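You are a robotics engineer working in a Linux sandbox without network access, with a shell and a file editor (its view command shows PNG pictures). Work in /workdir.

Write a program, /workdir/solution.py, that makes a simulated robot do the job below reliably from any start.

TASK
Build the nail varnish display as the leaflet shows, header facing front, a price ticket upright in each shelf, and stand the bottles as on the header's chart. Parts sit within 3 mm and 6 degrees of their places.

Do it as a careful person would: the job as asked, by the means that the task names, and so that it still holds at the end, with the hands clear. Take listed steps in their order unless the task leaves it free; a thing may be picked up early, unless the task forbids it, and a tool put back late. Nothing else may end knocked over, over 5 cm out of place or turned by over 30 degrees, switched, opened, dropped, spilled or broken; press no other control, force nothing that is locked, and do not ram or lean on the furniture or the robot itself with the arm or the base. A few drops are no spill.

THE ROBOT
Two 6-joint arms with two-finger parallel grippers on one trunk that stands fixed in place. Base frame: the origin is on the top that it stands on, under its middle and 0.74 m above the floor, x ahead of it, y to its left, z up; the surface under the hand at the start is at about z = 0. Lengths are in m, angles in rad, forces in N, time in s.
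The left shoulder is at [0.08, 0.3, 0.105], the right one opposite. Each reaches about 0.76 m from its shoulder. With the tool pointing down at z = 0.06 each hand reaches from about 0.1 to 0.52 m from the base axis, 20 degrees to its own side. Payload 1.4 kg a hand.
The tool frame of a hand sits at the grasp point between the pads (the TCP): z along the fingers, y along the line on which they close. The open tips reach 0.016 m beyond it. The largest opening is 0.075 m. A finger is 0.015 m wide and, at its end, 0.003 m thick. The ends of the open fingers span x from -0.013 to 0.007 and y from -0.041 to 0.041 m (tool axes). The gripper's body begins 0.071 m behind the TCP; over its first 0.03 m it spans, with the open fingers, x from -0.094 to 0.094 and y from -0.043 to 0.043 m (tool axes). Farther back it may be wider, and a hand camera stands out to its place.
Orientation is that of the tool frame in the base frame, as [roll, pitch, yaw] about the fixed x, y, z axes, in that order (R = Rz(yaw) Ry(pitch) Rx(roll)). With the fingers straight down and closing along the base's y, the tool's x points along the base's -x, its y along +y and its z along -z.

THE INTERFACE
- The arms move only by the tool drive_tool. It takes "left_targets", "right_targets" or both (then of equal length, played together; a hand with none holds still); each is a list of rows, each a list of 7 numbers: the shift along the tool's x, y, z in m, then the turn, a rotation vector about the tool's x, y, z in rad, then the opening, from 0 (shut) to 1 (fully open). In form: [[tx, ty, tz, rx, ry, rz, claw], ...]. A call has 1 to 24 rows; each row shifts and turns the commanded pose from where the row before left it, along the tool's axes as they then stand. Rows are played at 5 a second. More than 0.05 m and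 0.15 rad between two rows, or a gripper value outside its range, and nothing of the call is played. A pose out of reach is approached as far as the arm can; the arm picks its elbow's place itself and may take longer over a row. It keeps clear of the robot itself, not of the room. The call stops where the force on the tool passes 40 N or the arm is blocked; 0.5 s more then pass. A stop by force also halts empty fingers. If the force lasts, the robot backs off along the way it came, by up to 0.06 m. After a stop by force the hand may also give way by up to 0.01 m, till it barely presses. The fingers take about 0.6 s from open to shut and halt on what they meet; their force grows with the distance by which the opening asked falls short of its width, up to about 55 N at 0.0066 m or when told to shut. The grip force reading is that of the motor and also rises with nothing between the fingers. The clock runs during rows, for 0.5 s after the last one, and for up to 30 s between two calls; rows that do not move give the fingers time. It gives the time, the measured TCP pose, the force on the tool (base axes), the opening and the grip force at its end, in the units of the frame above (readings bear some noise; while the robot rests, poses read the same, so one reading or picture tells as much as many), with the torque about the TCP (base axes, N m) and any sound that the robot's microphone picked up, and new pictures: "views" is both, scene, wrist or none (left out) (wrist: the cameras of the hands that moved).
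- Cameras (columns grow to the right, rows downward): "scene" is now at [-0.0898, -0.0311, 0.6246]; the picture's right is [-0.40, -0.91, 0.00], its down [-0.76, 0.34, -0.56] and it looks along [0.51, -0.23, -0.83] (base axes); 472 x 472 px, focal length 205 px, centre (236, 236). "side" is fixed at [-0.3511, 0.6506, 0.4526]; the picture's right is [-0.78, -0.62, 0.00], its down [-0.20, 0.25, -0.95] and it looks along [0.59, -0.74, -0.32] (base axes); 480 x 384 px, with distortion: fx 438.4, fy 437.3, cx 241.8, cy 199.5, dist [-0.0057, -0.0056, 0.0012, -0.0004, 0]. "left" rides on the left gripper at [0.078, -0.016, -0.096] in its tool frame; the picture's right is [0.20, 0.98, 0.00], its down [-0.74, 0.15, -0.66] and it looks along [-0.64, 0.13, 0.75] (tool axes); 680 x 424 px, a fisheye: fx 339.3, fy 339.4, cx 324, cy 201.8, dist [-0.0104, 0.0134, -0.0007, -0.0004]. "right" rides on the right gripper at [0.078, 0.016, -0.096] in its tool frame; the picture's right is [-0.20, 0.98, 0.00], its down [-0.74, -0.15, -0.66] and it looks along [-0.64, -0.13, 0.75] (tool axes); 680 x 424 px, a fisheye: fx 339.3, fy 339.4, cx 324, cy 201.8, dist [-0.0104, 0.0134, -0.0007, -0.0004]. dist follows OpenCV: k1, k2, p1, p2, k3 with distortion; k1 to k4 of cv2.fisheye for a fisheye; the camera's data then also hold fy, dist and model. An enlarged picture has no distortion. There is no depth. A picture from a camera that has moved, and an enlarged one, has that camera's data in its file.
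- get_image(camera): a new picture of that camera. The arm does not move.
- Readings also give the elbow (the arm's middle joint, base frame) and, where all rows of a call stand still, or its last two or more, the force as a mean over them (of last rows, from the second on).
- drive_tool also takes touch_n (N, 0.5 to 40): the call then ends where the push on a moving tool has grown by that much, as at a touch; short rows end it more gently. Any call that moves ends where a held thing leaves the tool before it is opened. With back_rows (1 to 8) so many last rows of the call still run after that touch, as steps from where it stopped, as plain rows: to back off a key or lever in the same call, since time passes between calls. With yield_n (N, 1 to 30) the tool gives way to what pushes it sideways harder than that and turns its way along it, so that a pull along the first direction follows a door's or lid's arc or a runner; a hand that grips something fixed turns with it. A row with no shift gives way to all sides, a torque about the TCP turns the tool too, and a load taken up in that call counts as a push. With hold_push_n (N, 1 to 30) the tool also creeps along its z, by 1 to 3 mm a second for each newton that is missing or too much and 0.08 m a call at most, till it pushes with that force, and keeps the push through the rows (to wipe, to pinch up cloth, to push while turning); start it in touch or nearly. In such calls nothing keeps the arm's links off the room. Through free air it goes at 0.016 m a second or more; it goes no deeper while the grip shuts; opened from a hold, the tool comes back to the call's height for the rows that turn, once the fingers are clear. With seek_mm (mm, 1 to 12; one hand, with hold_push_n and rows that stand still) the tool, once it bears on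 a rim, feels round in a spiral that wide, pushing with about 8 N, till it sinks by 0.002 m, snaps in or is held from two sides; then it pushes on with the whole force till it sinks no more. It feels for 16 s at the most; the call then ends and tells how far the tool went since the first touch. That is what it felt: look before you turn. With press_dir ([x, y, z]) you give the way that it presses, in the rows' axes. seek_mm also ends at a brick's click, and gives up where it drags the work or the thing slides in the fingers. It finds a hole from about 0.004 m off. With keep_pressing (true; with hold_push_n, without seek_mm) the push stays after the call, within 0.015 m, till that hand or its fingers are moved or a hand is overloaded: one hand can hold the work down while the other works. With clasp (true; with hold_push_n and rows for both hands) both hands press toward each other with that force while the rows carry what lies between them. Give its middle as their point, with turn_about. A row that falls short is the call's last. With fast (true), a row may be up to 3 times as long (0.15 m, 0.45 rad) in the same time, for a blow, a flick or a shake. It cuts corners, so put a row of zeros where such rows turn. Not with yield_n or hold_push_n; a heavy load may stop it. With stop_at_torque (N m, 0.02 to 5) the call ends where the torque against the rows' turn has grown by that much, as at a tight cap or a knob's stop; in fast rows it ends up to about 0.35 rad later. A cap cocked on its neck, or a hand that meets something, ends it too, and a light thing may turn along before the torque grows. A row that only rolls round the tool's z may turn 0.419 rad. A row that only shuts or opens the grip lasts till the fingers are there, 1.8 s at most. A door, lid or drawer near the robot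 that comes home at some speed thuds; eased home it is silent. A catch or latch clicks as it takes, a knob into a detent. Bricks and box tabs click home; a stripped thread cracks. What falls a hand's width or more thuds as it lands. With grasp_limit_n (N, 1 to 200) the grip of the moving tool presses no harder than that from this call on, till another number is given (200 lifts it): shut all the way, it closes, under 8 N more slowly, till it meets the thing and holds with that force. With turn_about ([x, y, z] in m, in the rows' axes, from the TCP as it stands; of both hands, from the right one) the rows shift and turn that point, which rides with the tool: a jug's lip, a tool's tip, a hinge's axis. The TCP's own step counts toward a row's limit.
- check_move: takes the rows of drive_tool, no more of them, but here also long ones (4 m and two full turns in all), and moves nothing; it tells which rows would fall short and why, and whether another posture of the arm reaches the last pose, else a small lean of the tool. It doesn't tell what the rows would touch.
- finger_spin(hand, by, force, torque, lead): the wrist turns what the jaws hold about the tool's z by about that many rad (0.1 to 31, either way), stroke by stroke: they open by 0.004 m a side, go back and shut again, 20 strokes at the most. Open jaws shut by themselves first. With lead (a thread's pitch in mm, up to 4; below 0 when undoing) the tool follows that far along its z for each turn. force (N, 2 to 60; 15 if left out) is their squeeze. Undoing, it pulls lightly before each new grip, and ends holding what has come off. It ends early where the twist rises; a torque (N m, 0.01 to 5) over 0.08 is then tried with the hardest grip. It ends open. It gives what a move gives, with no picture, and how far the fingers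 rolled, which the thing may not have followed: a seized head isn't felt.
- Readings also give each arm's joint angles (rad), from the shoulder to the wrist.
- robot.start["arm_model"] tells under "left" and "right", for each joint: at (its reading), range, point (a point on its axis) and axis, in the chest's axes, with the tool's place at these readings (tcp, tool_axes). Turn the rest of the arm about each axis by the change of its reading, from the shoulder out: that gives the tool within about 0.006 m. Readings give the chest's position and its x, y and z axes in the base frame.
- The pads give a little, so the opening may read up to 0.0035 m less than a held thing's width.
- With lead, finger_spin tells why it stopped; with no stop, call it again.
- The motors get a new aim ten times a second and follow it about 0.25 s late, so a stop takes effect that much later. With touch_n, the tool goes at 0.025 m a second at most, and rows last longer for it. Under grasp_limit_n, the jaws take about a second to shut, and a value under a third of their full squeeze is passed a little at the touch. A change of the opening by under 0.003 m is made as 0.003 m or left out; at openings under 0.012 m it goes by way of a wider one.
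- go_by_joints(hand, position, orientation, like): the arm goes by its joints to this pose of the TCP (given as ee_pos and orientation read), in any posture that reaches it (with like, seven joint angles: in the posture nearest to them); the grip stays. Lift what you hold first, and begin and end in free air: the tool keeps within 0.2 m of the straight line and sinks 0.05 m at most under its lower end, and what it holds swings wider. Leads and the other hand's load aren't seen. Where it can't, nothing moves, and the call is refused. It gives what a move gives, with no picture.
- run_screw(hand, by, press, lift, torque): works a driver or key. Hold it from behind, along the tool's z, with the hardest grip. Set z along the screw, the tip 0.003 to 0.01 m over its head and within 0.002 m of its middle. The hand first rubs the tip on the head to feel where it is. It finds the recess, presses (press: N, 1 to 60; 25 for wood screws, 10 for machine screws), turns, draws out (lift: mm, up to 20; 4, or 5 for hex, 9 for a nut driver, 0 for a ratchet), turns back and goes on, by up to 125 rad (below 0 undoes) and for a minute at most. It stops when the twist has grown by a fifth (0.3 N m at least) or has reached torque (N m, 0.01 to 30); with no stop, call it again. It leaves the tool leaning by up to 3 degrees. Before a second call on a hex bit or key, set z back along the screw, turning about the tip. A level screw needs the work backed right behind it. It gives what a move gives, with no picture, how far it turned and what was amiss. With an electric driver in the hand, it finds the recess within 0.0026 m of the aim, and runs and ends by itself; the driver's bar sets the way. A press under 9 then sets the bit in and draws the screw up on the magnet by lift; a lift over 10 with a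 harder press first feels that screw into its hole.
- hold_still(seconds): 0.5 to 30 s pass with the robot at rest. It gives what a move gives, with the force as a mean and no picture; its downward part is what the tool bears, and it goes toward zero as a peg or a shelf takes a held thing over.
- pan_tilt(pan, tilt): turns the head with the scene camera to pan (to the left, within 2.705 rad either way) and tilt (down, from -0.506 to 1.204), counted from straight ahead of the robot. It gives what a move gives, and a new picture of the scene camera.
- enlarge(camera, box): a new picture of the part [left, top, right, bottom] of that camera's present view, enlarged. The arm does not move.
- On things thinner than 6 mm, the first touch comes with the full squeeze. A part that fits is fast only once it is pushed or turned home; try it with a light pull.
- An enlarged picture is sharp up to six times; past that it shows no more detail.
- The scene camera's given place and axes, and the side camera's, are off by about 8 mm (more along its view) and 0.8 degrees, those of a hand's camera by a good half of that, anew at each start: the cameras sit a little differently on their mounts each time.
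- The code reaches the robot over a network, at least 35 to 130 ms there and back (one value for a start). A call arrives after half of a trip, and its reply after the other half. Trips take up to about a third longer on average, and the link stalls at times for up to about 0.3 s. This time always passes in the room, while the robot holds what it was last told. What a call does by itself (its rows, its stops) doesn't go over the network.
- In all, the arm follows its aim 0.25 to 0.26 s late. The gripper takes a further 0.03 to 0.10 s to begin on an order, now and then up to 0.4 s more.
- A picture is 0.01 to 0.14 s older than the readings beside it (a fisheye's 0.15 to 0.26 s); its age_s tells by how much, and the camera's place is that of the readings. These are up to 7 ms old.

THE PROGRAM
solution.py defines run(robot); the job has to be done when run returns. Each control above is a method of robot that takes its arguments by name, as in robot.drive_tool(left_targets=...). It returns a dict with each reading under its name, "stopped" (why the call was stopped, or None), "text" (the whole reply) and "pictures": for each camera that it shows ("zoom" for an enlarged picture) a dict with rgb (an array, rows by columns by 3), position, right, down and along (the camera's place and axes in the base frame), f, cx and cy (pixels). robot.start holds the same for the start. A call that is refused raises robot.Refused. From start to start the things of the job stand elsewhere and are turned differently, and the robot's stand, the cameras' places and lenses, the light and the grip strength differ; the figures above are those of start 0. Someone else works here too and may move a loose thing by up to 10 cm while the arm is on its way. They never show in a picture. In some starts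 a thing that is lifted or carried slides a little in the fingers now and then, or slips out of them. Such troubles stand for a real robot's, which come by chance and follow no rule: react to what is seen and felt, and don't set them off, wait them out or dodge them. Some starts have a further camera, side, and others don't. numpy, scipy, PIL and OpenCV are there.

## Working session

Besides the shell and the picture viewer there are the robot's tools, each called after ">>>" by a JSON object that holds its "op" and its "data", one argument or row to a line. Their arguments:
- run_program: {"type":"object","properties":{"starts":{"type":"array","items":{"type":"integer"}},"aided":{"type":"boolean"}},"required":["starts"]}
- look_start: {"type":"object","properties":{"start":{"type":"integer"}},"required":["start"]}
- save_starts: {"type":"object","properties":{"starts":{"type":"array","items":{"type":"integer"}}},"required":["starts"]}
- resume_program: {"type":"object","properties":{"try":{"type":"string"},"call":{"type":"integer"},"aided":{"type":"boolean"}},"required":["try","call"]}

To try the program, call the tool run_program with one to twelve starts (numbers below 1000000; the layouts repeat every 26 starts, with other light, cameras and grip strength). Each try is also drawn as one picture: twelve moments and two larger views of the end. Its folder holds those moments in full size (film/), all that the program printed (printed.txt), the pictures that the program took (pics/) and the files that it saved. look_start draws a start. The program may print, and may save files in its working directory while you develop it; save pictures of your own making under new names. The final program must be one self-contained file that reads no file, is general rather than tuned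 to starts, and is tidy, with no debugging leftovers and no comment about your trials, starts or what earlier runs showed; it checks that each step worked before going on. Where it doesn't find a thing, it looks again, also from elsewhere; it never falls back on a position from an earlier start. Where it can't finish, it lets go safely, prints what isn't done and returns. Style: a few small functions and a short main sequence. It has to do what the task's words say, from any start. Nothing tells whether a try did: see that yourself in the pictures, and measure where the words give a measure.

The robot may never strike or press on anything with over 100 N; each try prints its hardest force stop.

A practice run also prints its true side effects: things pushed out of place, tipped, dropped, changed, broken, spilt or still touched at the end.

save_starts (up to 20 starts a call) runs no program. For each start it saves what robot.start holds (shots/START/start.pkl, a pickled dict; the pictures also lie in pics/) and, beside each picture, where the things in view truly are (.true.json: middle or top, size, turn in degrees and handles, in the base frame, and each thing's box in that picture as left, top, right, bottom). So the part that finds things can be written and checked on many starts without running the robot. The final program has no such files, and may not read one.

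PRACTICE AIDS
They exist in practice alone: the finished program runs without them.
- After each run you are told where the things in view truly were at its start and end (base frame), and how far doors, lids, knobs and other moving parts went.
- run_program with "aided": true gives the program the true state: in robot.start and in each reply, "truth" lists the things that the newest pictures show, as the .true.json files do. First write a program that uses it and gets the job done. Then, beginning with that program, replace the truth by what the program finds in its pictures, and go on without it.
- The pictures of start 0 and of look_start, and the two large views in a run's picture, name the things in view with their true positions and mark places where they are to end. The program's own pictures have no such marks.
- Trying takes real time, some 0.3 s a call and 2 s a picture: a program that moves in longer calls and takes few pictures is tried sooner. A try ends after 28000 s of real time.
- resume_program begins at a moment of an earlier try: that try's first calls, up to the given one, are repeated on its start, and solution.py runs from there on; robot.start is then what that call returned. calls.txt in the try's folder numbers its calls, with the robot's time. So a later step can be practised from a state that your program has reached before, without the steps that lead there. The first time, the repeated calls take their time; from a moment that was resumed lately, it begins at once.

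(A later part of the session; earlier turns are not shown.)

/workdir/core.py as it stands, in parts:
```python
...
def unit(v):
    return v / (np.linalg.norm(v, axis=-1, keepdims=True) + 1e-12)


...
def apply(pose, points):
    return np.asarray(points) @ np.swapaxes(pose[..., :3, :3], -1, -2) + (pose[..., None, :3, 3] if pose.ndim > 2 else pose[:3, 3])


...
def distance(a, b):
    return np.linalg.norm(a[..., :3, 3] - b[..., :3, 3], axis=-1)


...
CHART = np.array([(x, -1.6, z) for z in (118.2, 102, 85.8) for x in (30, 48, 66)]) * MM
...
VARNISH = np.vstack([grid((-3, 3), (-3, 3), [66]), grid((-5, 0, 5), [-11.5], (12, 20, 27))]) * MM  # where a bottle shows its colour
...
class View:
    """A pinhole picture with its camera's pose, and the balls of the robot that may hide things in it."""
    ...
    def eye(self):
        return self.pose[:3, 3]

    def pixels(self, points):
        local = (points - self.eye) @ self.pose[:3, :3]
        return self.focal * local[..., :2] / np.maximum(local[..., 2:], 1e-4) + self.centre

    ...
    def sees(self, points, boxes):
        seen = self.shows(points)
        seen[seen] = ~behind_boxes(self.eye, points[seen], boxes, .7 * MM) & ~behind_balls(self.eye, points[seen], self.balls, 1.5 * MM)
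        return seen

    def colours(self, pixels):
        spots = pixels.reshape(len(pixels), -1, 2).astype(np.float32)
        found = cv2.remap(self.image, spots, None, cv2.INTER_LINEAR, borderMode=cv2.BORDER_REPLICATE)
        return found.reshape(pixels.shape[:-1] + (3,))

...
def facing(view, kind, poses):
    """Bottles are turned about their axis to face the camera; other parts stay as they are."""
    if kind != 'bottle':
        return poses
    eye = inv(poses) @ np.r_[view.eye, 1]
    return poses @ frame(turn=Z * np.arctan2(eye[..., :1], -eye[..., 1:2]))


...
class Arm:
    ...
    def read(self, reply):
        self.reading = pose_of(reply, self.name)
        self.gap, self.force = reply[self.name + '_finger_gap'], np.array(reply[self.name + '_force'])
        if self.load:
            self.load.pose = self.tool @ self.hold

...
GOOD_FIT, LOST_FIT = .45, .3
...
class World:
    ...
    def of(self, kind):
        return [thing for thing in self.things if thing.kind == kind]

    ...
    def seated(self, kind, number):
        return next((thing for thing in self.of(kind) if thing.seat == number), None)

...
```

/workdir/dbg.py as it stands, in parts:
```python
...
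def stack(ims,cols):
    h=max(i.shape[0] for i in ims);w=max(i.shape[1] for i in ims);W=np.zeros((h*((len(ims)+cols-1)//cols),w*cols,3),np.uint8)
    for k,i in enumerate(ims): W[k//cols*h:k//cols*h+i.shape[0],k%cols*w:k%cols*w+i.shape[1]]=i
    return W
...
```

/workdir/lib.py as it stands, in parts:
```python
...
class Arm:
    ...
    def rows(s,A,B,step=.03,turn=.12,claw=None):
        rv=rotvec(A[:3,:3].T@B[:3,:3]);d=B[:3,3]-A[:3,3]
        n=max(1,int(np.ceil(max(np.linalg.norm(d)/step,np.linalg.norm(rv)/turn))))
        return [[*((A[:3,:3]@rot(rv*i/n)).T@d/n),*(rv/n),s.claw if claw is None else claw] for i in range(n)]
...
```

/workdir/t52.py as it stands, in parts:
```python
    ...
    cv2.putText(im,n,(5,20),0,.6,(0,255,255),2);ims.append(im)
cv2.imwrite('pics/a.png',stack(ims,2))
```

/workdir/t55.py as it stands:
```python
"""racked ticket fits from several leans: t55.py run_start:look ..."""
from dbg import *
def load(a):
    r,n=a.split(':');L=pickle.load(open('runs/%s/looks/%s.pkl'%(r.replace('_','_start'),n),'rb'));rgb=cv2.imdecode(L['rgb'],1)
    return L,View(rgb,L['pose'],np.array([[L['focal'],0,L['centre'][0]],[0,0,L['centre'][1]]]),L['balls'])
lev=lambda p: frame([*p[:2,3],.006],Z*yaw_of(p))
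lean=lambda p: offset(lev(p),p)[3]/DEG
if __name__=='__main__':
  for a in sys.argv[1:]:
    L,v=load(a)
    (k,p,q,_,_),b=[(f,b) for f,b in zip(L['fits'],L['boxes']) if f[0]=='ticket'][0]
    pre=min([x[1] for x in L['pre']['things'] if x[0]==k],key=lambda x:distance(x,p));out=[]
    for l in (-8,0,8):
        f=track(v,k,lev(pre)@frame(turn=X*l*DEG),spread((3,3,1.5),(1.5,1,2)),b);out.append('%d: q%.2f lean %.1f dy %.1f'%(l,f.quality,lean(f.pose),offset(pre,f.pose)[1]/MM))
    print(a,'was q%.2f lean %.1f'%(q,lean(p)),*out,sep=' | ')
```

>>> {"op": "run_program", "data": {
  "starts": [258,259,244,247,251,234,235,237]
}}

```text
start 258: the program ran to its end; ended at 1424 s after 983 calls; force stops 0; side effects: none; picture: runs/046_start258/film.png
truly, at the start (base frame, m): black display base middle [0.22, 0.075, 0.013], turned -6.0 degrees; purple stepped side middle [0.426, -0.083, 0.062], turned -95.0 degrees; purple stepped side middle [0.421, -0.138, 0.062], turned -95.0 degrees; white shelf bar middle [0.258, 0.378, 0.008], turned 39.0 degrees; white shelf bar middle [0.609, 0.171, 0.008], turned -90.0 degrees; white shelf bar middle [0.395, 0.369, 0.008], turned -101.0 degrees; pink header card middle [0.52, 0.34, 0.074], turned -71.0 degrees; yellow price ticket middle [0.404, -0.237, 0.023], turned -114.0 degrees; yellow price ticket middle [0.45, -0.258, 0.023], turned -114.0 degrees; yellow price ticket middle [0.496, -0.278, 0.023], turned -114.0 degrees; red nail varnish middle [0.194, -0.145, 0.033], turned -84.0 degrees; pink nail varnish middle [0.131, -0.075, 0.033], turned 55.0 degrees; orange nail varnish middle [0.143, -0.198, 0.033], turned -117.0 degrees; yellow nail varnish middle [0.411, 0.04, 0.033], turned 118.0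 degrees; green nail varnish middle [0.251, -0.053, 0.033], turned -103.0 degrees; teal nail varnish middle [0.328, -0.18, 0.033], turned -100.0 degrees
truly, at the end (base frame, m): black display base middle [0.22, 0.075, 0.013], turned -6.0 degrees; purple stepped side middle [0.289, 0.068, 0.063], turned -6.0 degrees; purple stepped side middle [0.15, 0.083, 0.063], turned -6.0 degrees; white shelf bar middle [0.213, 0.019, 0.039], turned -6.0 degrees; white shelf bar middle [0.224, 0.112, 0.095], turned -6.0 degrees; white shelf bar middle [0.219, 0.065, 0.067], turned -6.0 degrees; pink header card middle [0.227, 0.144, 0.159], turned -6.0 degrees; yellow price ticket middle [0.223, 0.096, 0.109], turned 174.0 degrees; yellow price ticket middle [0.211, 0.005, 0.053], turned -6.0 degrees; yellow price ticket middle [0.217, 0.051, 0.081], turned -6.0 degrees; red nail varnish middle [0.174, 0.03, 0.069], turned -105.0 degrees; pink nail varnish middle [0.213, 0.025, 0.069], turned 10.0 degrees; orange nail varnish middle [0.253, 0.022, 0.069], turned -140.0 degrees; yellow nail varnish middle [0.179, 0.076, 0.097], turned 140.0 degrees; green nail varnish middle [0.22, 0.072, 0.097], turned -113.0 degrees; teal nail varnish middle [0.259, 0.068, 0.097], turned -51.0 degrees

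start 259: the program ran to its end; ended at 4435 s after 2930 calls; force stops 0; side effects: none; picture: runs/046_start259/film.png
truly, at the start (base frame, m): black display base middle [0.36, 0.142, 0.013], turned 172.0 degrees; purple stepped side middle [0.43, -0.062, 0.062], turned -75.0 degrees; purple stepped side middle [0.444, -0.116, 0.062], turned -75.0 degrees; white shelf bar middle [0.132, 0.148, 0.008], turned 30.0 degrees; white shelf bar middle [0.386, 0.406, 0.008], turned 93.0 degrees; white shelf bar middle [0.573, 0.175, 0.008], turned -4.0 degrees; pink header card middle [0.476, 0.357, 0.074], turned -101.0 degrees; yellow price ticket middle [0.383, -0.243, 0.023], turned -82.0 degrees; yellow price ticket middle [0.432, -0.236, 0.023], turned -82.0 degrees; yellow price ticket middle [0.482, -0.228, 0.023], turned -82.0 degrees; red nail varnish middle [0.329, -0.148, 0.033], turned -95.0 degrees; pink nail varnish middle [0.247, -0.165, 0.033], turned 127.0 degrees; orange nail varnish middle [0.225, -0.308, 0.033], turned -105.0 degrees; yellow nail varnish middle [0.308, 0.006, 0.033], turned -104.0 degrees; green nail varnish middle [0.227, -0.012, 0.033], turned -117.0 degrees; teal nail varnish middle [0.199, -0.16, 0.033], turned -101.0 degrees
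truly, at the end (base frame, m): black display base middle [0.338, 0.113, 0.013], turned -178.0 degrees; purple stepped side middle [0.408, 0.116, 0.063], turned -178.0 degrees; purple stepped side middle [0.268, 0.111, 0.063], turned -178.0 degrees; white shelf bar middle [0.335, 0.169, 0.039], turned -178.0 degrees; white shelf bar middle [0.337, 0.123, 0.067], turned -178.0 degrees; white shelf bar middle [0.34, 0.077, 0.095], turned -178.0 degrees; pink header card middle [0.34, 0.042, 0.159], turned -178.0 degrees; yellow price ticket middle [0.34, 0.092, 0.109], turned 2.0 degrees; yellow price ticket middle [0.337, 0.139, 0.081], turned -178.0 degrees; yellow price ticket middle [0.334, 0.184, 0.053], turned 2.0 degrees; red nail varnish middle [0.375, 0.164, 0.069], turned -116.0 degrees; pink nail varnish middle [0.341, 0.07, 0.125], turned 139.0 degrees; orange nail varnish middle [0.296, 0.161, 0.069], turned -103.0 degrees; yellow nail varnish middle [0.378, 0.118, 0.097], turned -101.0 degrees; green nail varnish middle [0.337, 0.116, 0.097], turned 140.0 degrees; teal nail varnish middle [0.298, 0.115, 0.097], turned -70.0 degrees

start 244: the program ran to its end; ended at 2068 s after 1290 calls; force stops 0; side effects: none; picture: runs/046_start244/film.png
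truly, at the start (base frame, m): black display base middle [0.379, 0.096, 0.013], turned -99.0 degrees; purple stepped side middle [0.409, -0.086, 0.062], turned -87.0 degrees; purple stepped side middle [0.411, -0.142, 0.062], turned -87.0 degrees; white shelf bar middle [0.211, 0.105, 0.008], turned -102.0 degrees; white shelf bar middle [0.288, 0.311, 0.008], turned -81.0 degrees; white shelf bar middle [0.409, 0.358, 0.008], turned -89.0 degrees; pink header card middle [0.536, 0.292, 0.074], turned -90.0 degrees; yellow price ticket middle [0.405, -0.21, 0.023], turned -123.0 degrees; yellow price ticket middle [0.446, -0.237, 0.023], turned -123.0 degrees; yellow price ticket middle [0.488, -0.265, 0.023], turned -123.0 degrees; red nail varnish middle [0.196, -0.037, 0.033], turned -97.0 degrees; pink nail varnish middle [0.191, -0.123, 0.033], turned -92.0 degrees; orange nail varnish middle [0.323, -0.341, 0.033], turned -126.0 degrees; yellow nail varnish middle [0.298, -0.068, 0.033], turned -85.0 degrees; green nail varnish middle [0.242, -0.02, 0.033], turned -92.0 degrees; teal nail varnish middle [0.307, -0.197, 0.033], turned 64.0 degrees
truly, at the end (base frame, m): black display base middle [0.379, 0.096, 0.013], turned -99.0 degrees; purple stepped side middle [0.39, 0.165, 0.063], turned -99.0 degrees; purple stepped side middle [0.369, 0.027, 0.063], turned -99.0 degrees; white shelf bar middle [0.325, 0.104, 0.039], turned -99.0 degrees; white shelf bar middle [0.416, 0.089, 0.095], turned -99.0 degrees; white shelf bar middle [0.371, 0.098, 0.067], turned -99.0 degrees; pink header card middle [0.448, 0.084, 0.159], turned -99.0 degrees; yellow price ticket middle [0.4, 0.091, 0.109], turned -99.0 degrees; yellow price ticket middle [0.355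, 0.099, 0.081], turned -99.0 degrees; yellow price ticket middle [0.311, 0.106, 0.053], turned -99.0 degrees; red nail varnish middle [0.338, 0.142, 0.069], turned -23.0 degrees; pink nail varnish middle [0.416, 0.048, 0.125], turned -47.0 degrees; orange nail varnish middle [0.326, 0.065, 0.069], turned -35.0 degrees; yellow nail varnish middle [0.383, 0.135, 0.097], turned -53.0 degrees; green nail varnish middle [0.377, 0.096, 0.097], turned -8.0 degrees; teal nail varnish middle [0.37, 0.057, 0.097], turned 157.0 degrees

start 247: the program ran to its end; ended at 1625 s after 1043 calls; force stops 0; side effects: none; picture: runs/046_start247/film.png
truly, at the start (base frame, m): black display base middle [0.35, -0.099, 0.013], turned -90.0 degrees; purple stepped side middle [0.432, -0.247, 0.062], turned -83.0 degrees; purple stepped side middle [0.439, -0.302, 0.062], turned -83.0 degrees; white shelf bar middle [0.235, 0.107, 0.008], turned -6.0 degrees; white shelf bar middle [0.158, -0.068, 0.008], turned -65.0 degrees; white shelf bar middle [0.595, -0.027, 0.008], turned -139.0 degrees; pink header card middle [0.452, 0.16, 0.074], turned -104.0 degrees; yellow price ticket middle [0.38, -0.446, 0.023], turned -70.0 degrees; yellow price ticket middle [0.427, -0.429, 0.023], turned -70.0 degrees; yellow price ticket middle [0.474, -0.412, 0.023], turned -70.0 degrees; red nail varnish middle [0.325, -0.365, 0.033], turned -84.0 degrees; pink nail varnish middle [0.182, -0.336, 0.033], turned -86.0 degrees; orange nail varnish middle [0.137, -0.467, 0.033], turned -103.0 degrees; yellow nail varnish middle [0.192, -0.203, 0.033], turned -66.0 degrees; green nail varnish middle [0.247, -0.228, 0.033], turned -110.0 degrees; teal nail varnish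 middle [0.311, -0.43, 0.033], turned -97.0 degrees
truly, at the end (base frame, m): black display base middle [0.35, -0.099, 0.013], turned -90.0 degrees; purple stepped side middle [0.35, -0.028, 0.063], turned -90.0 degrees; purple stepped side middle [0.351, -0.168, 0.063], turned -90.0 degrees; white shelf bar middle [0.341, -0.099, 0.067], turned -90.0 degrees; white shelf bar middle [0.294, -0.099, 0.039], turned -89.0 degrees; white shelf bar middle [0.387, -0.099, 0.095], turned -90.0 degrees; pink header card middle [0.418, -0.097, 0.159], turned -90.0 degrees; yellow price ticket middle [0.372, -0.099, 0.109], turned 91.0 degrees; yellow price ticket middle [0.278, -0.099, 0.053], turned 91.0 degrees; yellow price ticket middle [0.326, -0.099, 0.081], turned 90.0 degrees; red nail varnish middle [0.301, -0.059, 0.069], turned -30.0 degrees; pink nail varnish middle [0.301, -0.098, 0.069], turned 23.0 degrees; orange nail varnish middle [0.301, -0.138, 0.069], turned 20.0 degrees; yellow nail varnish middle [0.348, -0.059, 0.097], turned -49.0 degrees; green nail varnish middle [0.348, -0.098, 0.097], turned -121.0 degrees; teal nail varnish middle [0.348, -0.139, 0.097], turned -81.0 degrees

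start 251: the program ran to its end; ended at 1478 s after 967 calls; force stops 0; side effects: none; picture: runs/046_start251/film.png
truly, at the start (base frame, m): black display base middle [0.215, 0.123, 0.013], turned 6.0 degrees; purple stepped side middle [0.432, -0.02, 0.062], turned -107.0 degrees; purple stepped side middle [0.416, -0.073, 0.062], turned -107.0 degrees; white shelf bar middle [0.195, 0.341, 0.008], turned -108.0 degrees; white shelf bar middle [0.599, 0.287, 0.008], turned -76.0 degrees; white shelf bar middle [0.364, 0.369, 0.008], turned 94.0 degrees; pink header card middle [0.443, 0.192, 0.074], turned -112.0 degrees; yellow price ticket middle [0.355, -0.274, 0.023], turned -64.0 degrees; yellow price ticket middle [0.4, -0.252, 0.023], turned -64.0 degrees; yellow price ticket middle [0.445, -0.23, 0.023], turned -64.0 degrees; red nail varnish middle [0.347, -0.165, 0.033], turned -81.0 degrees; pink nail varnish middle [0.247, -0.159, 0.033], turned -80.0 degrees; orange nail varnish middle [0.167, -0.186, 0.033], turned -59.0 degrees; yellow nail varnish middle [0.311, -0.003, 0.033], turned -99.0 degrees; green nail varnish middle [0.169, -0.015, 0.033], turned 47.0 degrees; teal nail varnish middle [0.296, -0.183, 0.033], turned -115.0 degrees
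truly, at the end (base frame, m): black display base middle [0.215, 0.123, 0.013], turned 6.0 degrees; purple stepped side middle [0.285, 0.131, 0.063], turned 6.0 degrees; purple stepped side middle [0.146, 0.116, 0.063], turned 6.0 degrees; white shelf bar middle [0.216, 0.114, 0.067], turned 6.0 degrees; white shelf bar middle [0.211, 0.16, 0.095], turned 6.0 degrees; white shelf bar middle [0.221, 0.068, 0.039], turned 6.0 degrees; pink header card middle [0.207, 0.192, 0.159], turned 6.0 degrees; yellow price ticket middle [0.212, 0.143, 0.109], turned 6.0 degrees; yellow price ticket middle [0.223, 0.054, 0.053], turned 6.0 degrees; yellow price ticket middle [0.219, 0.099, 0.081], turned 6.0 degrees; red nail varnish middle [0.18, 0.071, 0.069], turned -52.0 degrees; pink nail varnish middle [0.22, 0.075, 0.069], turned -60.0 degrees; orange nail varnish middle [0.259, 0.08, 0.069], turned -58.0 degrees; yellow nail varnish middle [0.176, 0.116, 0.097], turned -60.0 degrees; green nail varnish middle [0.216, 0.121, 0.097], turned 76.0 degrees; teal nail varnish middle [0.255, 0.125, 0.097], turned -80.0 degrees

start 234: the program ran to its end; ended at 1426 s after 948 calls; force stops 0; side effects: none; picture: runs/046_start234/film.png
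truly, at the start (base frame, m): black display base middle [0.393, -0.201, 0.013], turned -102.0 degrees; purple stepped side middle [0.425, -0.385, 0.062], turned -82.0 degrees; purple stepped side middle [0.433, -0.44, 0.062], turned -82.0 degrees; white shelf bar middle [0.173, 0.124, 0.008], turned -158.0 degrees; white shelf bar middle [0.099, -0.14, 0.008], turned -52.0 degrees; white shelf bar middle [0.401, 0.06, 0.008], turned -76.0 degrees; pink header card middle [0.536, -0.007, 0.074], turned -96.0 degrees; yellow price ticket middle [0.364, -0.518, 0.023], turned -104.0 degrees; yellow price ticket middle [0.413, -0.53, 0.023], turned -104.0 degrees; yellow price ticket middle [0.461, -0.541, 0.023], turned -104.0 degrees; red nail varnish middle [0.176, -0.35, 0.033], turned -105.0 degrees; pink nail varnish middle [0.128, -0.396, 0.033], turned 103.0 degrees; orange nail varnish middle [0.265, -0.487, 0.033], turned -86.0 degrees; yellow nail varnish middle [0.252, -0.281, 0.033], turned -73.0 degrees; green nail varnish middle [0.23, -0.332, 0.033], turned -85.0 degrees; teal nail varnish middle [0.306, -0.561, 0.033], turned -38.0 degrees
truly, at the end (base frame, m): black display base middle [0.393, -0.201, 0.013], turned -102.0 degrees; purple stepped side middle [0.407, -0.132, 0.063], turned -102.0 degrees; purple stepped side middle [0.379, -0.269, 0.063], turned -102.0 degrees; white shelf bar middle [0.339, -0.19, 0.039], turned -101.0 degrees; white shelf bar middle [0.383, -0.198, 0.067], turned -102.0 degrees; white shelf bar middle [0.429, -0.207, 0.095], turned -101.0 degrees; pink header card middle [0.462, -0.214, 0.159], turned -101.0 degrees; yellow price ticket middle [0.322, -0.186, 0.053], turned -101.0 degrees; yellow price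 ticket middle [0.414, -0.204, 0.108], turned 79.0 degrees; yellow price ticket middle [0.368, -0.194, 0.081], turned 78.0 degrees; red nail varnish middle [0.353, -0.152, 0.069], turned -6.0 degrees; pink nail varnish middle [0.345, -0.19, 0.069], turned -120.0 degrees; orange nail varnish middle [0.338, -0.23, 0.069], turned 0.0 degrees; yellow nail varnish middle [0.397, -0.16, 0.097], turned -63.0 degrees; green nail varnish middle [0.39, -0.2, 0.097], turned -127.0 degrees; teal nail varnish middle [0.382, -0.238, 0.097], turned 50.0 degrees

start 235: the program ran to its end; ended at 1502 s after 986 calls; force stops 0; side effects: none; picture: runs/046_start235/film.png
truly, at the start (base frame, m): black display base middle [0.247, -0.011, 0.013], turned 2.0 degrees; purple stepped side middle [0.414, -0.15, 0.062], turned -91.0 degrees; purple stepped side middle [0.413, -0.206, 0.062], turned -91.0 degrees; white shelf bar middle [0.426, -0.009, 0.008], turned 66.0 degrees; white shelf bar middle [0.329, 0.237, 0.008], turned -84.0 degrees; white shelf bar middle [0.413, 0.242, 0.008], turned -91.0 degrees; pink header card middle [0.524, 0.226, 0.074], turned -91.0 degrees; yellow price ticket middle [0.356, -0.356, 0.023], turned -97.0 degrees; yellow price ticket middle [0.406, -0.362, 0.023], turned -97.0 degrees; yellow price ticket middle [0.455, -0.369, 0.023], turned -97.0 degrees; red nail varnish middle [0.301, -0.264, 0.033], turned 61.0 degrees; pink nail varnish middle [0.155, -0.179, 0.033], turned -95.0 degrees; orange nail varnish middle [0.207, -0.377, 0.033], turned -156.0 degrees; yellow nail varnish middle [0.281, -0.151, 0.033], turned -82.0 degrees; green nail varnish middle [0.198, -0.151, 0.033], turned -101.0 degrees;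 teal nail varnish middle [0.186, -0.307, 0.033], turned -103.0 degrees
truly, at the end (base frame, m): black display base middle [0.247, -0.011, 0.013], turned 2.0 degrees; purple stepped side middle [0.317, -0.008, 0.063], turned 2.0 degrees; purple stepped side middle [0.177, -0.013, 0.063], turned 2.0 degrees; white shelf bar middle [0.249, -0.066, 0.039], turned 2.0 degrees; white shelf bar middle [0.248, -0.02, 0.067], turned 2.0 degrees; white shelf bar middle [0.245, 0.026, 0.095], turned 2.0 degrees; pink header card middle [0.244, 0.061, 0.159], turned 2.0 degrees; yellow price ticket middle [0.247, 0.011, 0.109], turned 2.0 degrees; yellow price ticket middle [0.249, -0.081, 0.053], turned -177.0 degrees; yellow price ticket middle [0.249, -0.036, 0.081], turned 2.0 degrees; red nail varnish middle [0.21, -0.061, 0.069], turned -157.0 degrees; pink nail varnish middle [0.249, -0.059, 0.069], turned -10.0 degrees; orange nail varnish middle [0.289, -0.057, 0.069], turned 4.0 degrees; yellow nail varnish middle [0.209, -0.015, 0.097], turned -87.0 degrees; green nail varnish middle [0.248, -0.013, 0.097], turned -25.0 degrees; teal nail varnish middle [0.288, -0.013, 0.097], turned 128.0 degrees

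start 237: the program ran to its end; ended at 1993 s after 1289 calls; force stops 0; side effects: none; picture: runs/046_start237/film.png
truly, at the start (base frame, m): black display base middle [0.373, 0.11, 0.013], turned -89.0 degrees; purple stepped side middle [0.423, -0.054, 0.062], turned -95.0 degrees; purple stepped side middle [0.418, -0.11, 0.062], turned -95.0 degrees; white shelf bar middle [0.188, 0.299, 0.008], turned 101.0 degrees; white shelf bar middle [0.292, 0.339, 0.008], turned -81.0 degrees; white shelf bar middle [0.384, 0.344, 0.008], turned -101.0 degrees; pink header card middle [0.524, 0.29, 0.074], turned -113.0 degrees; yellow price ticket middle [0.402, -0.248, 0.023], turned -51.0 degrees; yellow price ticket middle [0.441, -0.217, 0.023], turned -51.0 degrees; yellow price ticket middle [0.48, -0.185, 0.023], turned -51.0 degrees; red nail varnish middle [0.194, -0.09, 0.033], turned -106.0 degrees; pink nail varnish middle [0.157, -0.028, 0.033], turned 135.0 degrees; orange nail varnish middle [0.254, -0.282, 0.033], turned -112.0 degrees; yellow nail varnish middle [0.193, 0.032, 0.033], turned -105.0 degrees; green nail varnish middle [0.265, -0.02, 0.033], turned -108.0 degrees; teal nail varnish middle [0.196, -0.154, 0.033], turned -100.0 degrees
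truly, at the end (base frame, m): black display base middle [0.353, 0.13, 0.013], turned -108.0 degrees; purple stepped side middle [0.375, 0.196, 0.063], turned -108.0 degrees; purple stepped side middle [0.331, 0.064, 0.063], turned -108.0 degrees; white shelf bar middle [0.387, 0.119, 0.095], turned -108.0 degrees; white shelf bar middle [0.301, 0.148, 0.039], turned -108.0 degrees; white shelf bar middle [0.344, 0.133, 0.067], turned -108.0 degrees; pink header card middle [0.419, 0.108, 0.159], turned -108.0 degrees; yellow price ticket middle [0.372, 0.123, 0.109], turned 72.0 degrees; yellow price ticket middle [0.329, 0.137, 0.081], turned -108.0 degrees; yellow price ticket middle [0.287, 0.154, 0.053], turned 72.0 degrees; red nail varnish middle [0.32, 0.183, 0.069], turned -73.0 degrees; pink nail varnish middle [0.307, 0.146, 0.069], turned -172.0 degrees; orange nail varnish middle [0.295, 0.108, 0.069], turned -44.0 degrees; yellow nail varnish middle [0.363, 0.168, 0.097], turned -23.0 degrees; green nail varnish middle [0.351, 0.13, 0.097], turned -61.0 degrees; teal nail varnish middle [0.338, 0.093, 0.097], turned -26.0 degrees
```

```bash
cd /workdir; cat > endv.py <<'E'
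"""endv.py NNN: closing close-ups of a run -> pics/a.png"""
import sys,glob,cv2,json
from dbg import stack
ims=[]
for d in sorted(glob.glob('runs/%s_start*'%sys.argv[1])):
    f=max(glob.glob(d+'/pics/*_zoom.png'),key=lambda f:int(f.split('/')[-1].split('_')[0]));im=cv2.resize(cv2.imread(f),(400,400),interpolation=cv2.INTER_AREA)
    cv2.putText(im,d.split('start')[1],(5,20),0,.7,(0,255,255),2);ims.append(im);p=open(d+'/printed.txt').read().strip()
    if p: print(d,p[:300])
cv2.imwrite('pics/a.png',stack(ims,4))
E
python3 endv.py 046
```

```text
(no output)
```

View /workdir/pics/a.png

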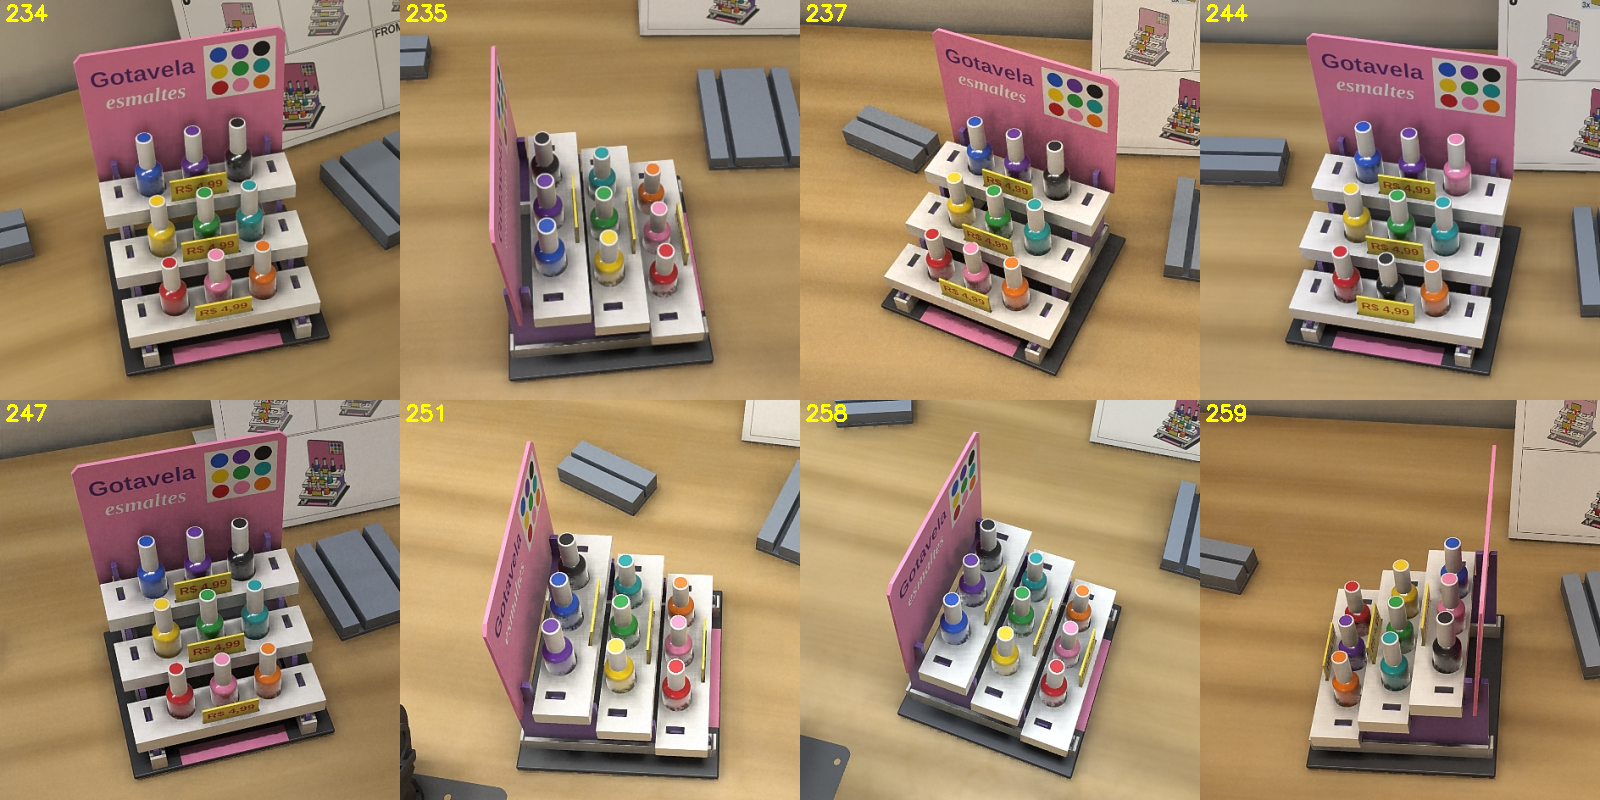

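```bash
cd /workdir && cat dbg.py | head -70; cat > t56.py <<'E'
"""colour samples in the checkpoint before the first bottle"""
from dbg import *
for d in sorted(glob.glob('runs/04[1-5]_start*')):
    W=[pickle.load(open(f,'rb')) for f in sorted(glob.glob(d+'/w*.pkl'),key=lambda f:int(f.split('/w')[-1][:-4]))]
    W=[w for w in W if w.seated('ticket',2) and not w.seated('bottle',0) and len(w.of('bottle'))==9 and w.of('header') and w.of('header')[0].colours]
    if not W: continue
    w=W[0];h=w.of('header')[0]
    if not all(b.colours for b in w.of('bottle')): print(d,'no colours');continue
    chart,*cols=(np.average(t.colours,0,t.weights) for t in [h]+w.of('bottle'))
    C=((chart[:,None]-cols)**2).sum(-1);r,c=linear_sum_assignment(C);C=C[:,c]
    M=C+C.T-np.diag(C)[:,None]-np.diag(C)+np.eye(9)*9;i,j=np.unravel_index(M.argmin(),M.shape)
    print(d[5:],'n',len(h.colours),'margin %.3f (%d,%d)'%(M.min(),i,j),'own',np.diag(C).round(2),'back',' '.join(str((np.array(cols)[c[k]]*100).astype(int)) for k in range(3)),'chart',' '.join(str((chart[k]*100).astype(int)) for k in range(3)))
E
OMP_NUM_THREADS=1 python3 t56.py
```

```text
import pickle,time,glob,sys,os
from core import *
import core
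np.set_printoptions(precision=3,suppress=True,linewidth=200)
def draw(view,kind,pose,im,boxes=NO_BOXES,col=(0,255,0),scale=1):
    pose=facing(view,kind,pose)
    P,_,_=seen_edges(view,SHAPES[kind],pose,boxes)
    for u in view.pixels(apply(pose,P)): cv2.circle(im,tuple(((u+.5)*scale*16-8).astype(int).tolist()),10,col,-1,cv2.LINE_AA,4)
def bgr(view): return np.clip(view.image,0,255).astype(np.uint8)[...,::-1].copy()
def stack(ims,cols):
    h=max(i.shape[0] for i in ims);w=max(i.shape[1] for i in ims);W=np.zeros((h*((len(ims)+cols-1)//cols),w*cols,3),np.uint8)
    for k,i in enumerate(ims): W[k//cols*h:k//cols*h+i.shape[0],k%cols*w:k%cols*w+i.shape[1]]=i
    return W
def fmt(x): return ' '.join('%.1f'%v for v in np.r_[x[:3]/MM,x[3:]/DEG])
def pp(T): return '(%.0f %.0f %.0f y%.0f)'%(*T[:3,3]/MM,yaw_of(T)/DEG)
def kind_of(name): return [k for k,n in (('base','base'),('side','side'),('shelf','shelf'),('header','header'),('ticket','ticket'),('bottle','varnish')) if n in name][0]
def true_pose(t): return frame([*t['centre'][:2],t['foot_top_z'][0]],Z*t['yaw']*DEG)
def save_world(w,name,calls=0):
    import copy
    r=w.robot;w.robot=None;w.cart=2
    for a in w.arms: a.robot=None
    room=w.room;w.room=copy.copy(room);w.room.fields={};w.room.view=copy.copy(room.view);w.room.view.maps={};w.room.view.image=np.clip(room.view.image,0,255).astype(np.uint8)
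    pickle.dump(w,open(name,'wb'));w.robot=r;w.room=room
    for a in w.arms: a.robot=r
def load_world(name,robot=None):
    w=pickle.load(open(name,'rb'));w.robot=robot;w.room.view.image=w.room.view.image.astype(np.float32)
    for a in w.arms:
        a.__dict__.setdefault('adrift',False)
        if not getattr(w,'cart',0): a.bias=np.zeros(6)
    for k,a in enumerate(w.arms): a.robot=robot;a.errors=w.errors[24*k:24*k+24]
    if getattr(w,'cart',0)<2:
        P=w.room.view.pose;w.scene_error=P@inv(P@inv(w.scene_error));w.cart=2
    w.room=Room(w.room.view);w.map_room();return w
041_start208 n 4 margin 0.017 (1,7) own [0.26 0.18 0.05 0.05 0.18 0.08 0.04 0.02 0.01] back [68 47 56] [76 61 56] [63 50 32] chart [23 39 78] [52 31 75] [47 47 47]
041_start209 n 2 margin 0.071 (6,8) own [0.08 0.04 0.04 0.01 0.12 0.23 0.04 0.02 0.04] back [45 46 70] [61 38 57] [61 49 30] chart [20 38 79] [57 30 75] [46 41 39]
041_start212 n 2 margin 0.026 (1,0) own [0.23 0.14 0.03 0.02 0.08 0.4  0.05 0.03 0.03] back [64 41 60] [70 58 54] [60 46 26] chart [20 36 78] [58 29 74] [47 41 37]
041_start213 n 2 margin 0.061 (6,8) own [0.06 0.05 0.02 0.01 0.05 0.23 0.01 0.01 0.  ] back [49 47 66] [62 37 54] [62 47 27] chart [27 42 77] [64 34 75] [53 44 34]
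041_start222 n 2 margin 0.040 (0,1) own [0.14 0.08 0.07 0.01 0.05 0.12 0.01 0.02 0.  ] back [65 54 62] [72 49 47] [69 54 31] chart [30 41 68] [56 37 68] [46 49 44]
042_start211 n 3 margin 0.026 (8,3) own [0.11 0.04 0.14 0.01 0.1  0.15 0.04 0.   0.07] back [55 52 68] [69 45 58] [74 62 41] chart [25 39 75] [59 30 70] [46 38 33]
042_start213 n 3 margin 0.047 (1,0) own [0.21 0.06 0.02 0.01 0.1  0.23 0.03 0.02 0.  ] back [61 55 60] [65 46 57] [60 48 30] chart [23 39 79] [58 31 76] [50 43 39]
042_start217 n 2 margin 0.020 (0,1) own [0.18 0.05 0.05 0.01 0.06 0.07 0.03 0.02 0.02] back [71 62 77] [69 49 64] [70 59 41] chart [32 47 84] [58 38 81] [57 56 58]
042_start219 n 1 margin 0.051 (8,6) own [0.14 0.03 0.04 0.03 0.08 0.16 0.05 0.01 0.01] back [53 49 66] [62 40 65] [58 45 25] chart [21 39 82] [59 31 79] [54 48 44]
042_start220 n 1 margin 0.006 (0,1) own [0.47 0.15 0.15 0.04 0.17 0.1  0.03 0.04 0.07] back [77 67 64] [74 53 60] [78 65 43] chart [17 37 80] [51 28 77] [46 42 42]
042_start229 n 8 margin 0.021 (0,1) own [0.21 0.03 0.04 0.   0.13 0.18 0.03 0.02 0.03] back [64 59 71] [63 41 63] [61 52 34] chart [24 37 77] [54 30 74] [47 43 43]
044_start215 n 6 margin 0.048 (3,8) own [0.19 0.08 0.06 0.02 0.11 0.29 0.08 0.05 0.04] back [57 50 64] [68 45 62] [69 55 33] chart [20 36 82] [53 28 79] [50 46 45]
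044_start217 n 3 margin 0.020 (6,8) own [0.03 0.05 0.07 0.02 0.07 0.07 0.09 0.01 0.  ] back [44 47 78] [68 46 66] [64 52 34] chart [27 43 85] [58 35 83] [60 58 59]
044_start219 n 2 margin 0.073 (3,8) own [0.07 0.03 0.04 0.04 0.08 0.12 0.01 0.03 0.05] back [43 43 70] [64 42 69] [64 52 33] chart [19 36 79] [54 27 75] [47 41 37]
044_start220 n 5 margin 0.065 (8,3) own [0.1  0.1  0.05 0.02 0.15 0.22 0.04 0.03 0.04] back [48 48 71] [70 51 60] [67 55 35] chart [20 37 80] [54 30 77] [48 46 45]
044_start223 n 9 margin 0.041 (6,8) own [0.06 0.07 0.03 0.02 0.09 0.26 0.05 0.04 0.01] back [42 46 75] [64 45 59] [66 55 38] chart [20 37 81] [53 30 78] [52 50 48]
044_start224 n 3 margin 0.040 (1,0) own [0.21 0.04 0.03 0.02 0.06 0.22 0.01 0.02 0.01] back [67 60 70] [70 47 65] [65 53 34] chart [26 42 82] [59 35 78] [54 48 48]
045_start236 n 3 margin 0.029 (6,8) own [0.07 0.04 0.03 0.02 0.16 0.07 0.03 0.02 0.  ] back [46 50 70] [66 42 62] [61 49 27] chart [24 39 80] [57 32 77] [52 47 41]
045_start240 n 5 margin 0.011 (0,1) own [0.16 0.02 0.04 0.01 0.09 0.09 0.01 0.02 0.  ] back [66 57 53] [64 41 67] [60 48 28] chart [36 42 76] [57 35 75] [54 47 48]
045_start242 n 5 margin 0.035 (6,8) own [0.07 0.05 0.03 0.01 0.07 0.11 0.07 0.01 0.01] back [48 49 73] [71 48 70] [65 56 38] chart [23 40 81] [57 33 79] [53 51 49]
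045_start252 n 2 margin 0.051 (2,4) own [0.23 0.07 0.06 0.03 0.28 0.16 0.03 0.01 0.06] back [64 62 74] [70 50 63] [68 57 39] chart [22 38 79] [57 30 75] [50 42 39]
045_start253 n 6 margin 0.066 (3,8) own [0.03 0.04 0.04 0.02 0.08 0.1  0.01 0.03 0.01] back [39 41 70] [60 41 57] [58 47 28] chart [22 36 74] [50 29 70] [42 40 37]
045_start254 n 2 margin 0.044 (6,8) own [0.22 0.07 0.03 0.02 0.11 0.13 0.05 0.01 0.01] back [59 54 61] [69 47 68] [65 53 33] chart [20 38 82] [53 30 79] [52 51 47]
045_start256 n 3 margin 0.033 (6,8) own [0.04 0.08 0.06 0.05 0.07 0.11 0.06 0.01 0.01] back [44 47 75] [71 54 66] [66 56 39] chart [26 40 72] [51 34 71] [43 47 44]
045_start257 n 6 margin 0.029 (8,6) own [0.06 0.04 0.04 0.01 0.21 0.11 0.07 0.03 0.03] back [46 46 69] [69 48 72] [65 54 35] chart [25 40 80] [55 33 77] [52 48 48]
```

```bash
cd /workdir && cat > t57.py <<'E'
"""collect raw colour samples at fitted poses -> cols.pkl"""
from t55 import *
out={}
for d in sorted(glob.glob('runs/04[245]_start*')):
    S=[];H=[]
    for f in sorted(glob.glob(d+'/looks/*.pkl')):
        L=pickle.load(open(f,'rb'))
        if any(t[0]=='bottle' and t[2] is not None for t in L['pre']['things']): break
        todo=[(k,p,q,seat,b) for (k,p,q,seat,ld),b in zip(L['fits'],L['boxes']) if q>GOOD_FIT and not ld and k in('bottle','header')]
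        if not todo: continue
        v=View(cv2.imdecode(L['rgb'],1),L['pose'],np.array([[L['focal'],0,L['centre'][0]],[0,0,L['centre'][1]]]),L['balls'])
        for k,p,q,seat,b in todo:
            pts=apply(facing(v,k,p),VARNISH if k=='bottle' else CHART);seen=v.sees(pts,b);rgb=v.colours(v.pixels(pts))
            (S if k=='bottle' else H).append(dict(pose=p,q=q,seen=seen,rgb=rgb,dist=distance(p,v.pose),face=unit(pts[4]-v.eye)@p[:3,1],look=f[-8:-4],steep=unit(v.eye-p[:3,3])[2]))
    out[d[5:]]=(S,H)
pickle.dump(out,open('cols.pkl','wb'))
E
OMP_NUM_THREADS=1 python3 t57.py; cat > t58.py <<'E'
from dbg import *
D=pickle.load(open('cols.pkl','rb'));rows=[]
for r,(S,H) in list(D.items())[::5]:
    G=[]
    for s in S:
        g=[g for g in G if distance(g[-1]['pose'],s['pose'])<.02]
        (g[0].append(s) if g else G.append([s]))
    im=np.zeros((12*30,30*14,3),np.uint8)
    for i,g in enumerate([g for g in G if len(g)>2][:11]):
        for j,s in enumerate(g[:14]):
            for k,(c,ok) in enumerate(zip(s['rgb'],s['seen'])):
                y,x=(0,k*7) if k<4 else (7+(2-(k-4)%3)*7,(k-4)//3*9)
                im[i*30+y:i*30+y+7,j*30+x:j*30+x+(7 if k<4 else 9)]=np.clip(c,0,255)[::-1]*ok
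    for j,s in enumerate([h for h in H if h['seen'].all() and h['face']>.3][:14]):
        for k,c in enumerate(s['rgb']): im[330+k//3*9:339+k//3*9,j*30+k%3*9:j*30+k%3*9+9]=np.clip(c,0,255)[::-1]
    rows.append(im)
cv2.imwrite('pics/a.png',stack(rows,3))
E
python3 t58.py
```

```text
(no output)
```

View /workdir/pics/a.png

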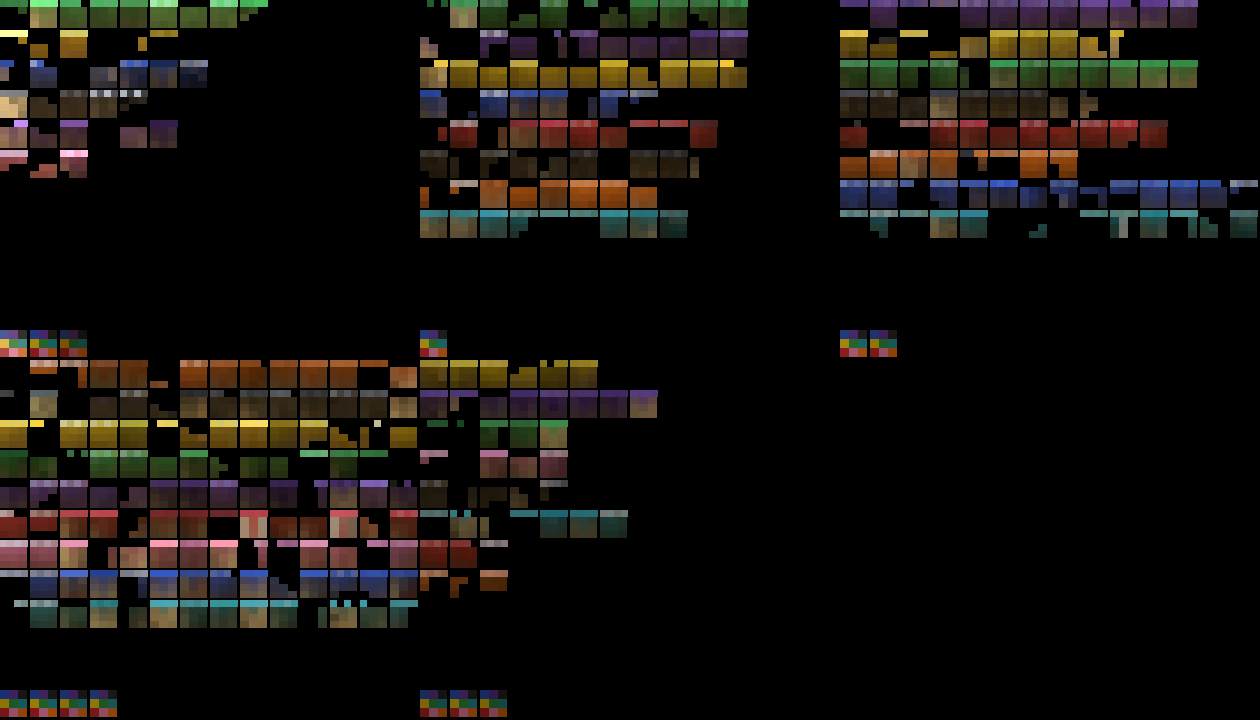

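```bash
cd /workdir && cat > t59.py <<'E'
from dbg import *
D=pickle.load(open('cols.pkl','rb'))
sh=lambda rgb: rgb/(rgb.max(-1,keepdims=True)+30)
N='blue purple black yellow green teal red pink orange'.split();rows=[];CH=[]
for r,(S,H) in D.items():
    H=[h for h in H if h['seen'].all() and h['face']>.3]
    if not H: continue
    chart=np.average([sh(h['rgb']) for h in H],0,[h['dist']**-2 for h in H]);CH+=[(r,h['look'],h['face'],h['dist'],h['q'],sh(h['rgb'])) for h in H]
    G=[]
    for s in S:
        g=[g for g in G if distance(g[-1]['pose'],s['pose'])<.015]
        (g[0].append(s) if g else G.append([s]))
    for g in G:
        g=[s for s in g if s['seen'][:4].all()]
        if len(g)<2: continue
        c=np.array([np.median(sh(s['rgb'][:4]),0) for s in g]);m=np.average(c,0,[s['steep']**4/s['dist']**2 for s in g]);lab=((chart-m)**2).sum(1).argmin()
        for s,x in zip(g,c):
            d=np.sqrt(((chart-x)**2).sum(1));rows.append((s['steep'],s['dist'],s['q'],lab,d.argmin()!=lab,d[lab],np.delete(d,lab).min()-d[lab],*x))
R=np.array(rows);print(len(R),R[:,4].mean(),np.bincount(R[:,3].astype(int)))
for lo,hi in ((0,.4),(.4,.5),(.5,.6),(.6,.7),(.7,.8),(.8,.9),(.9,1)):
    print('steep',lo,*['%3d %.2f %.2f |'%(m.sum(),R[m,4].mean(),R[m,5].mean()) if (m:=(R[:,0]>lo)&(R[:,0]<=hi)&(R[:,1]>a)&(R[:,1]<=b)).any() else '   -          |' for a,b in ((0,.25),(.25,.33),(.33,.42),(.42,1))])
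for k in range(9):
    m=(R[:,3]==k)&(R[:,0]>.7);print(N[k],m.sum(),'wrong %.2f'%R[m,4].mean(),R[m,7:].mean(0),R[m,7:].std(0),'chart',np.mean([c[-1][k] for c in CH],0),np.std([c[-1][k] for c in CH],0))
M=np.median([c[-1] for c in CH],0)
for c in sorted(CH,key=lambda c:-abs(c[-1]-M).max())[:8]: print(c[:2],np.round(c[2:5],2),'%.2f'%abs(c[-1]-M).max())
E
python3 t59.py
```

```text
1116 0.224910394265233 [121 148  59 140 112 156 115 173  92]
steep 0   7 0.71 0.55 |   2 0.50 0.57 |  20 0.75 0.46 | 130 0.74 0.49 |
steep 0.4  26 0.77 0.51 |  10 0.10 0.32 |  39 0.33 0.31 |  53 0.45 0.33 |
steep 0.5   8 0.12 0.23 |  13 0.08 0.23 |  34 0.12 0.25 |  51 0.33 0.30 |
steep 0.6  14 0.07 0.21 |  22 0.09 0.22 |  59 0.07 0.21 |  26 0.12 0.21 |
steep 0.7  20 0.00 0.11 |  78 0.10 0.15 |  72 0.07 0.19 |  14 0.36 0.24 |
steep 0.8  38 0.05 0.13 | 116 0.04 0.15 |  40 0.12 0.19 |   3 0.00 0.28 |
steep 0.9 101 0.06 0.17 | 111 0.05 0.16 |   9 0.11 0.18 |    -          |
blue 65 wrong 0.02 [0.265 0.405 0.835] [0.049 0.035 0.042] chart [0.209 0.375 0.81 ] [0.039 0.023 0.026]
purple 71 wrong 0.01 [0.559 0.385 0.813] [0.043 0.047 0.04 ] chart [0.544 0.296 0.776] [0.03  0.03  0.031]
black 39 wrong 0.36 [0.607 0.6   0.609] [0.07  0.072 0.085] chart [0.499 0.46  0.446] [0.049 0.052 0.062]
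yellow 83 wrong 0.00 [0.868 0.758 0.242] [0.024 0.046 0.07 ] chart [0.845 0.698 0.083] [0.019 0.029 0.047]
green 66 wrong 0.02 [0.359 0.809 0.442] [0.052 0.043 0.049] chart [0.274 0.773 0.336] [0.041 0.028 0.033]
teal 78 wrong 0.00 [0.299 0.776 0.824] [0.047 0.03  0.04 ] chart [0.202 0.769 0.761] [0.04  0.026 0.038]
red 67 wrong 0.19 [0.841 0.295 0.319] [0.029 0.05  0.052] chart [0.818 0.182 0.182] [0.022 0.037 0.034]
pink 83 wrong 0.12 [0.793 0.576 0.669] [0.116 0.089 0.094] chart [0.847 0.468 0.591] [0.019 0.025 0.037]
orange 50 wrong 0.06 [0.834 0.467 0.221] [0.037 0.039 0.059] chart [0.842 0.416 0.094] [0.02  0.023 0.034]
('042_start211', '/009') [0.31 0.48 0.66] 0.23
('042_start211', '/018') [0.68 0.28 0.83] 0.20
('045_start257', '/007') [0.38 0.53 0.61] 0.19
('044_start217', '/008') [0.86 0.36 0.85] 0.16
('045_start236', '/006') [0.34 0.47 0.67] 0.15
('044_start223', '/009') [0.74 0.51 0.77] 0.12
('045_start253', '/016') [0.94 0.46 0.82] 0.11
('045_start242', '/009') [0.97 0.39 0.88] 0.10
```

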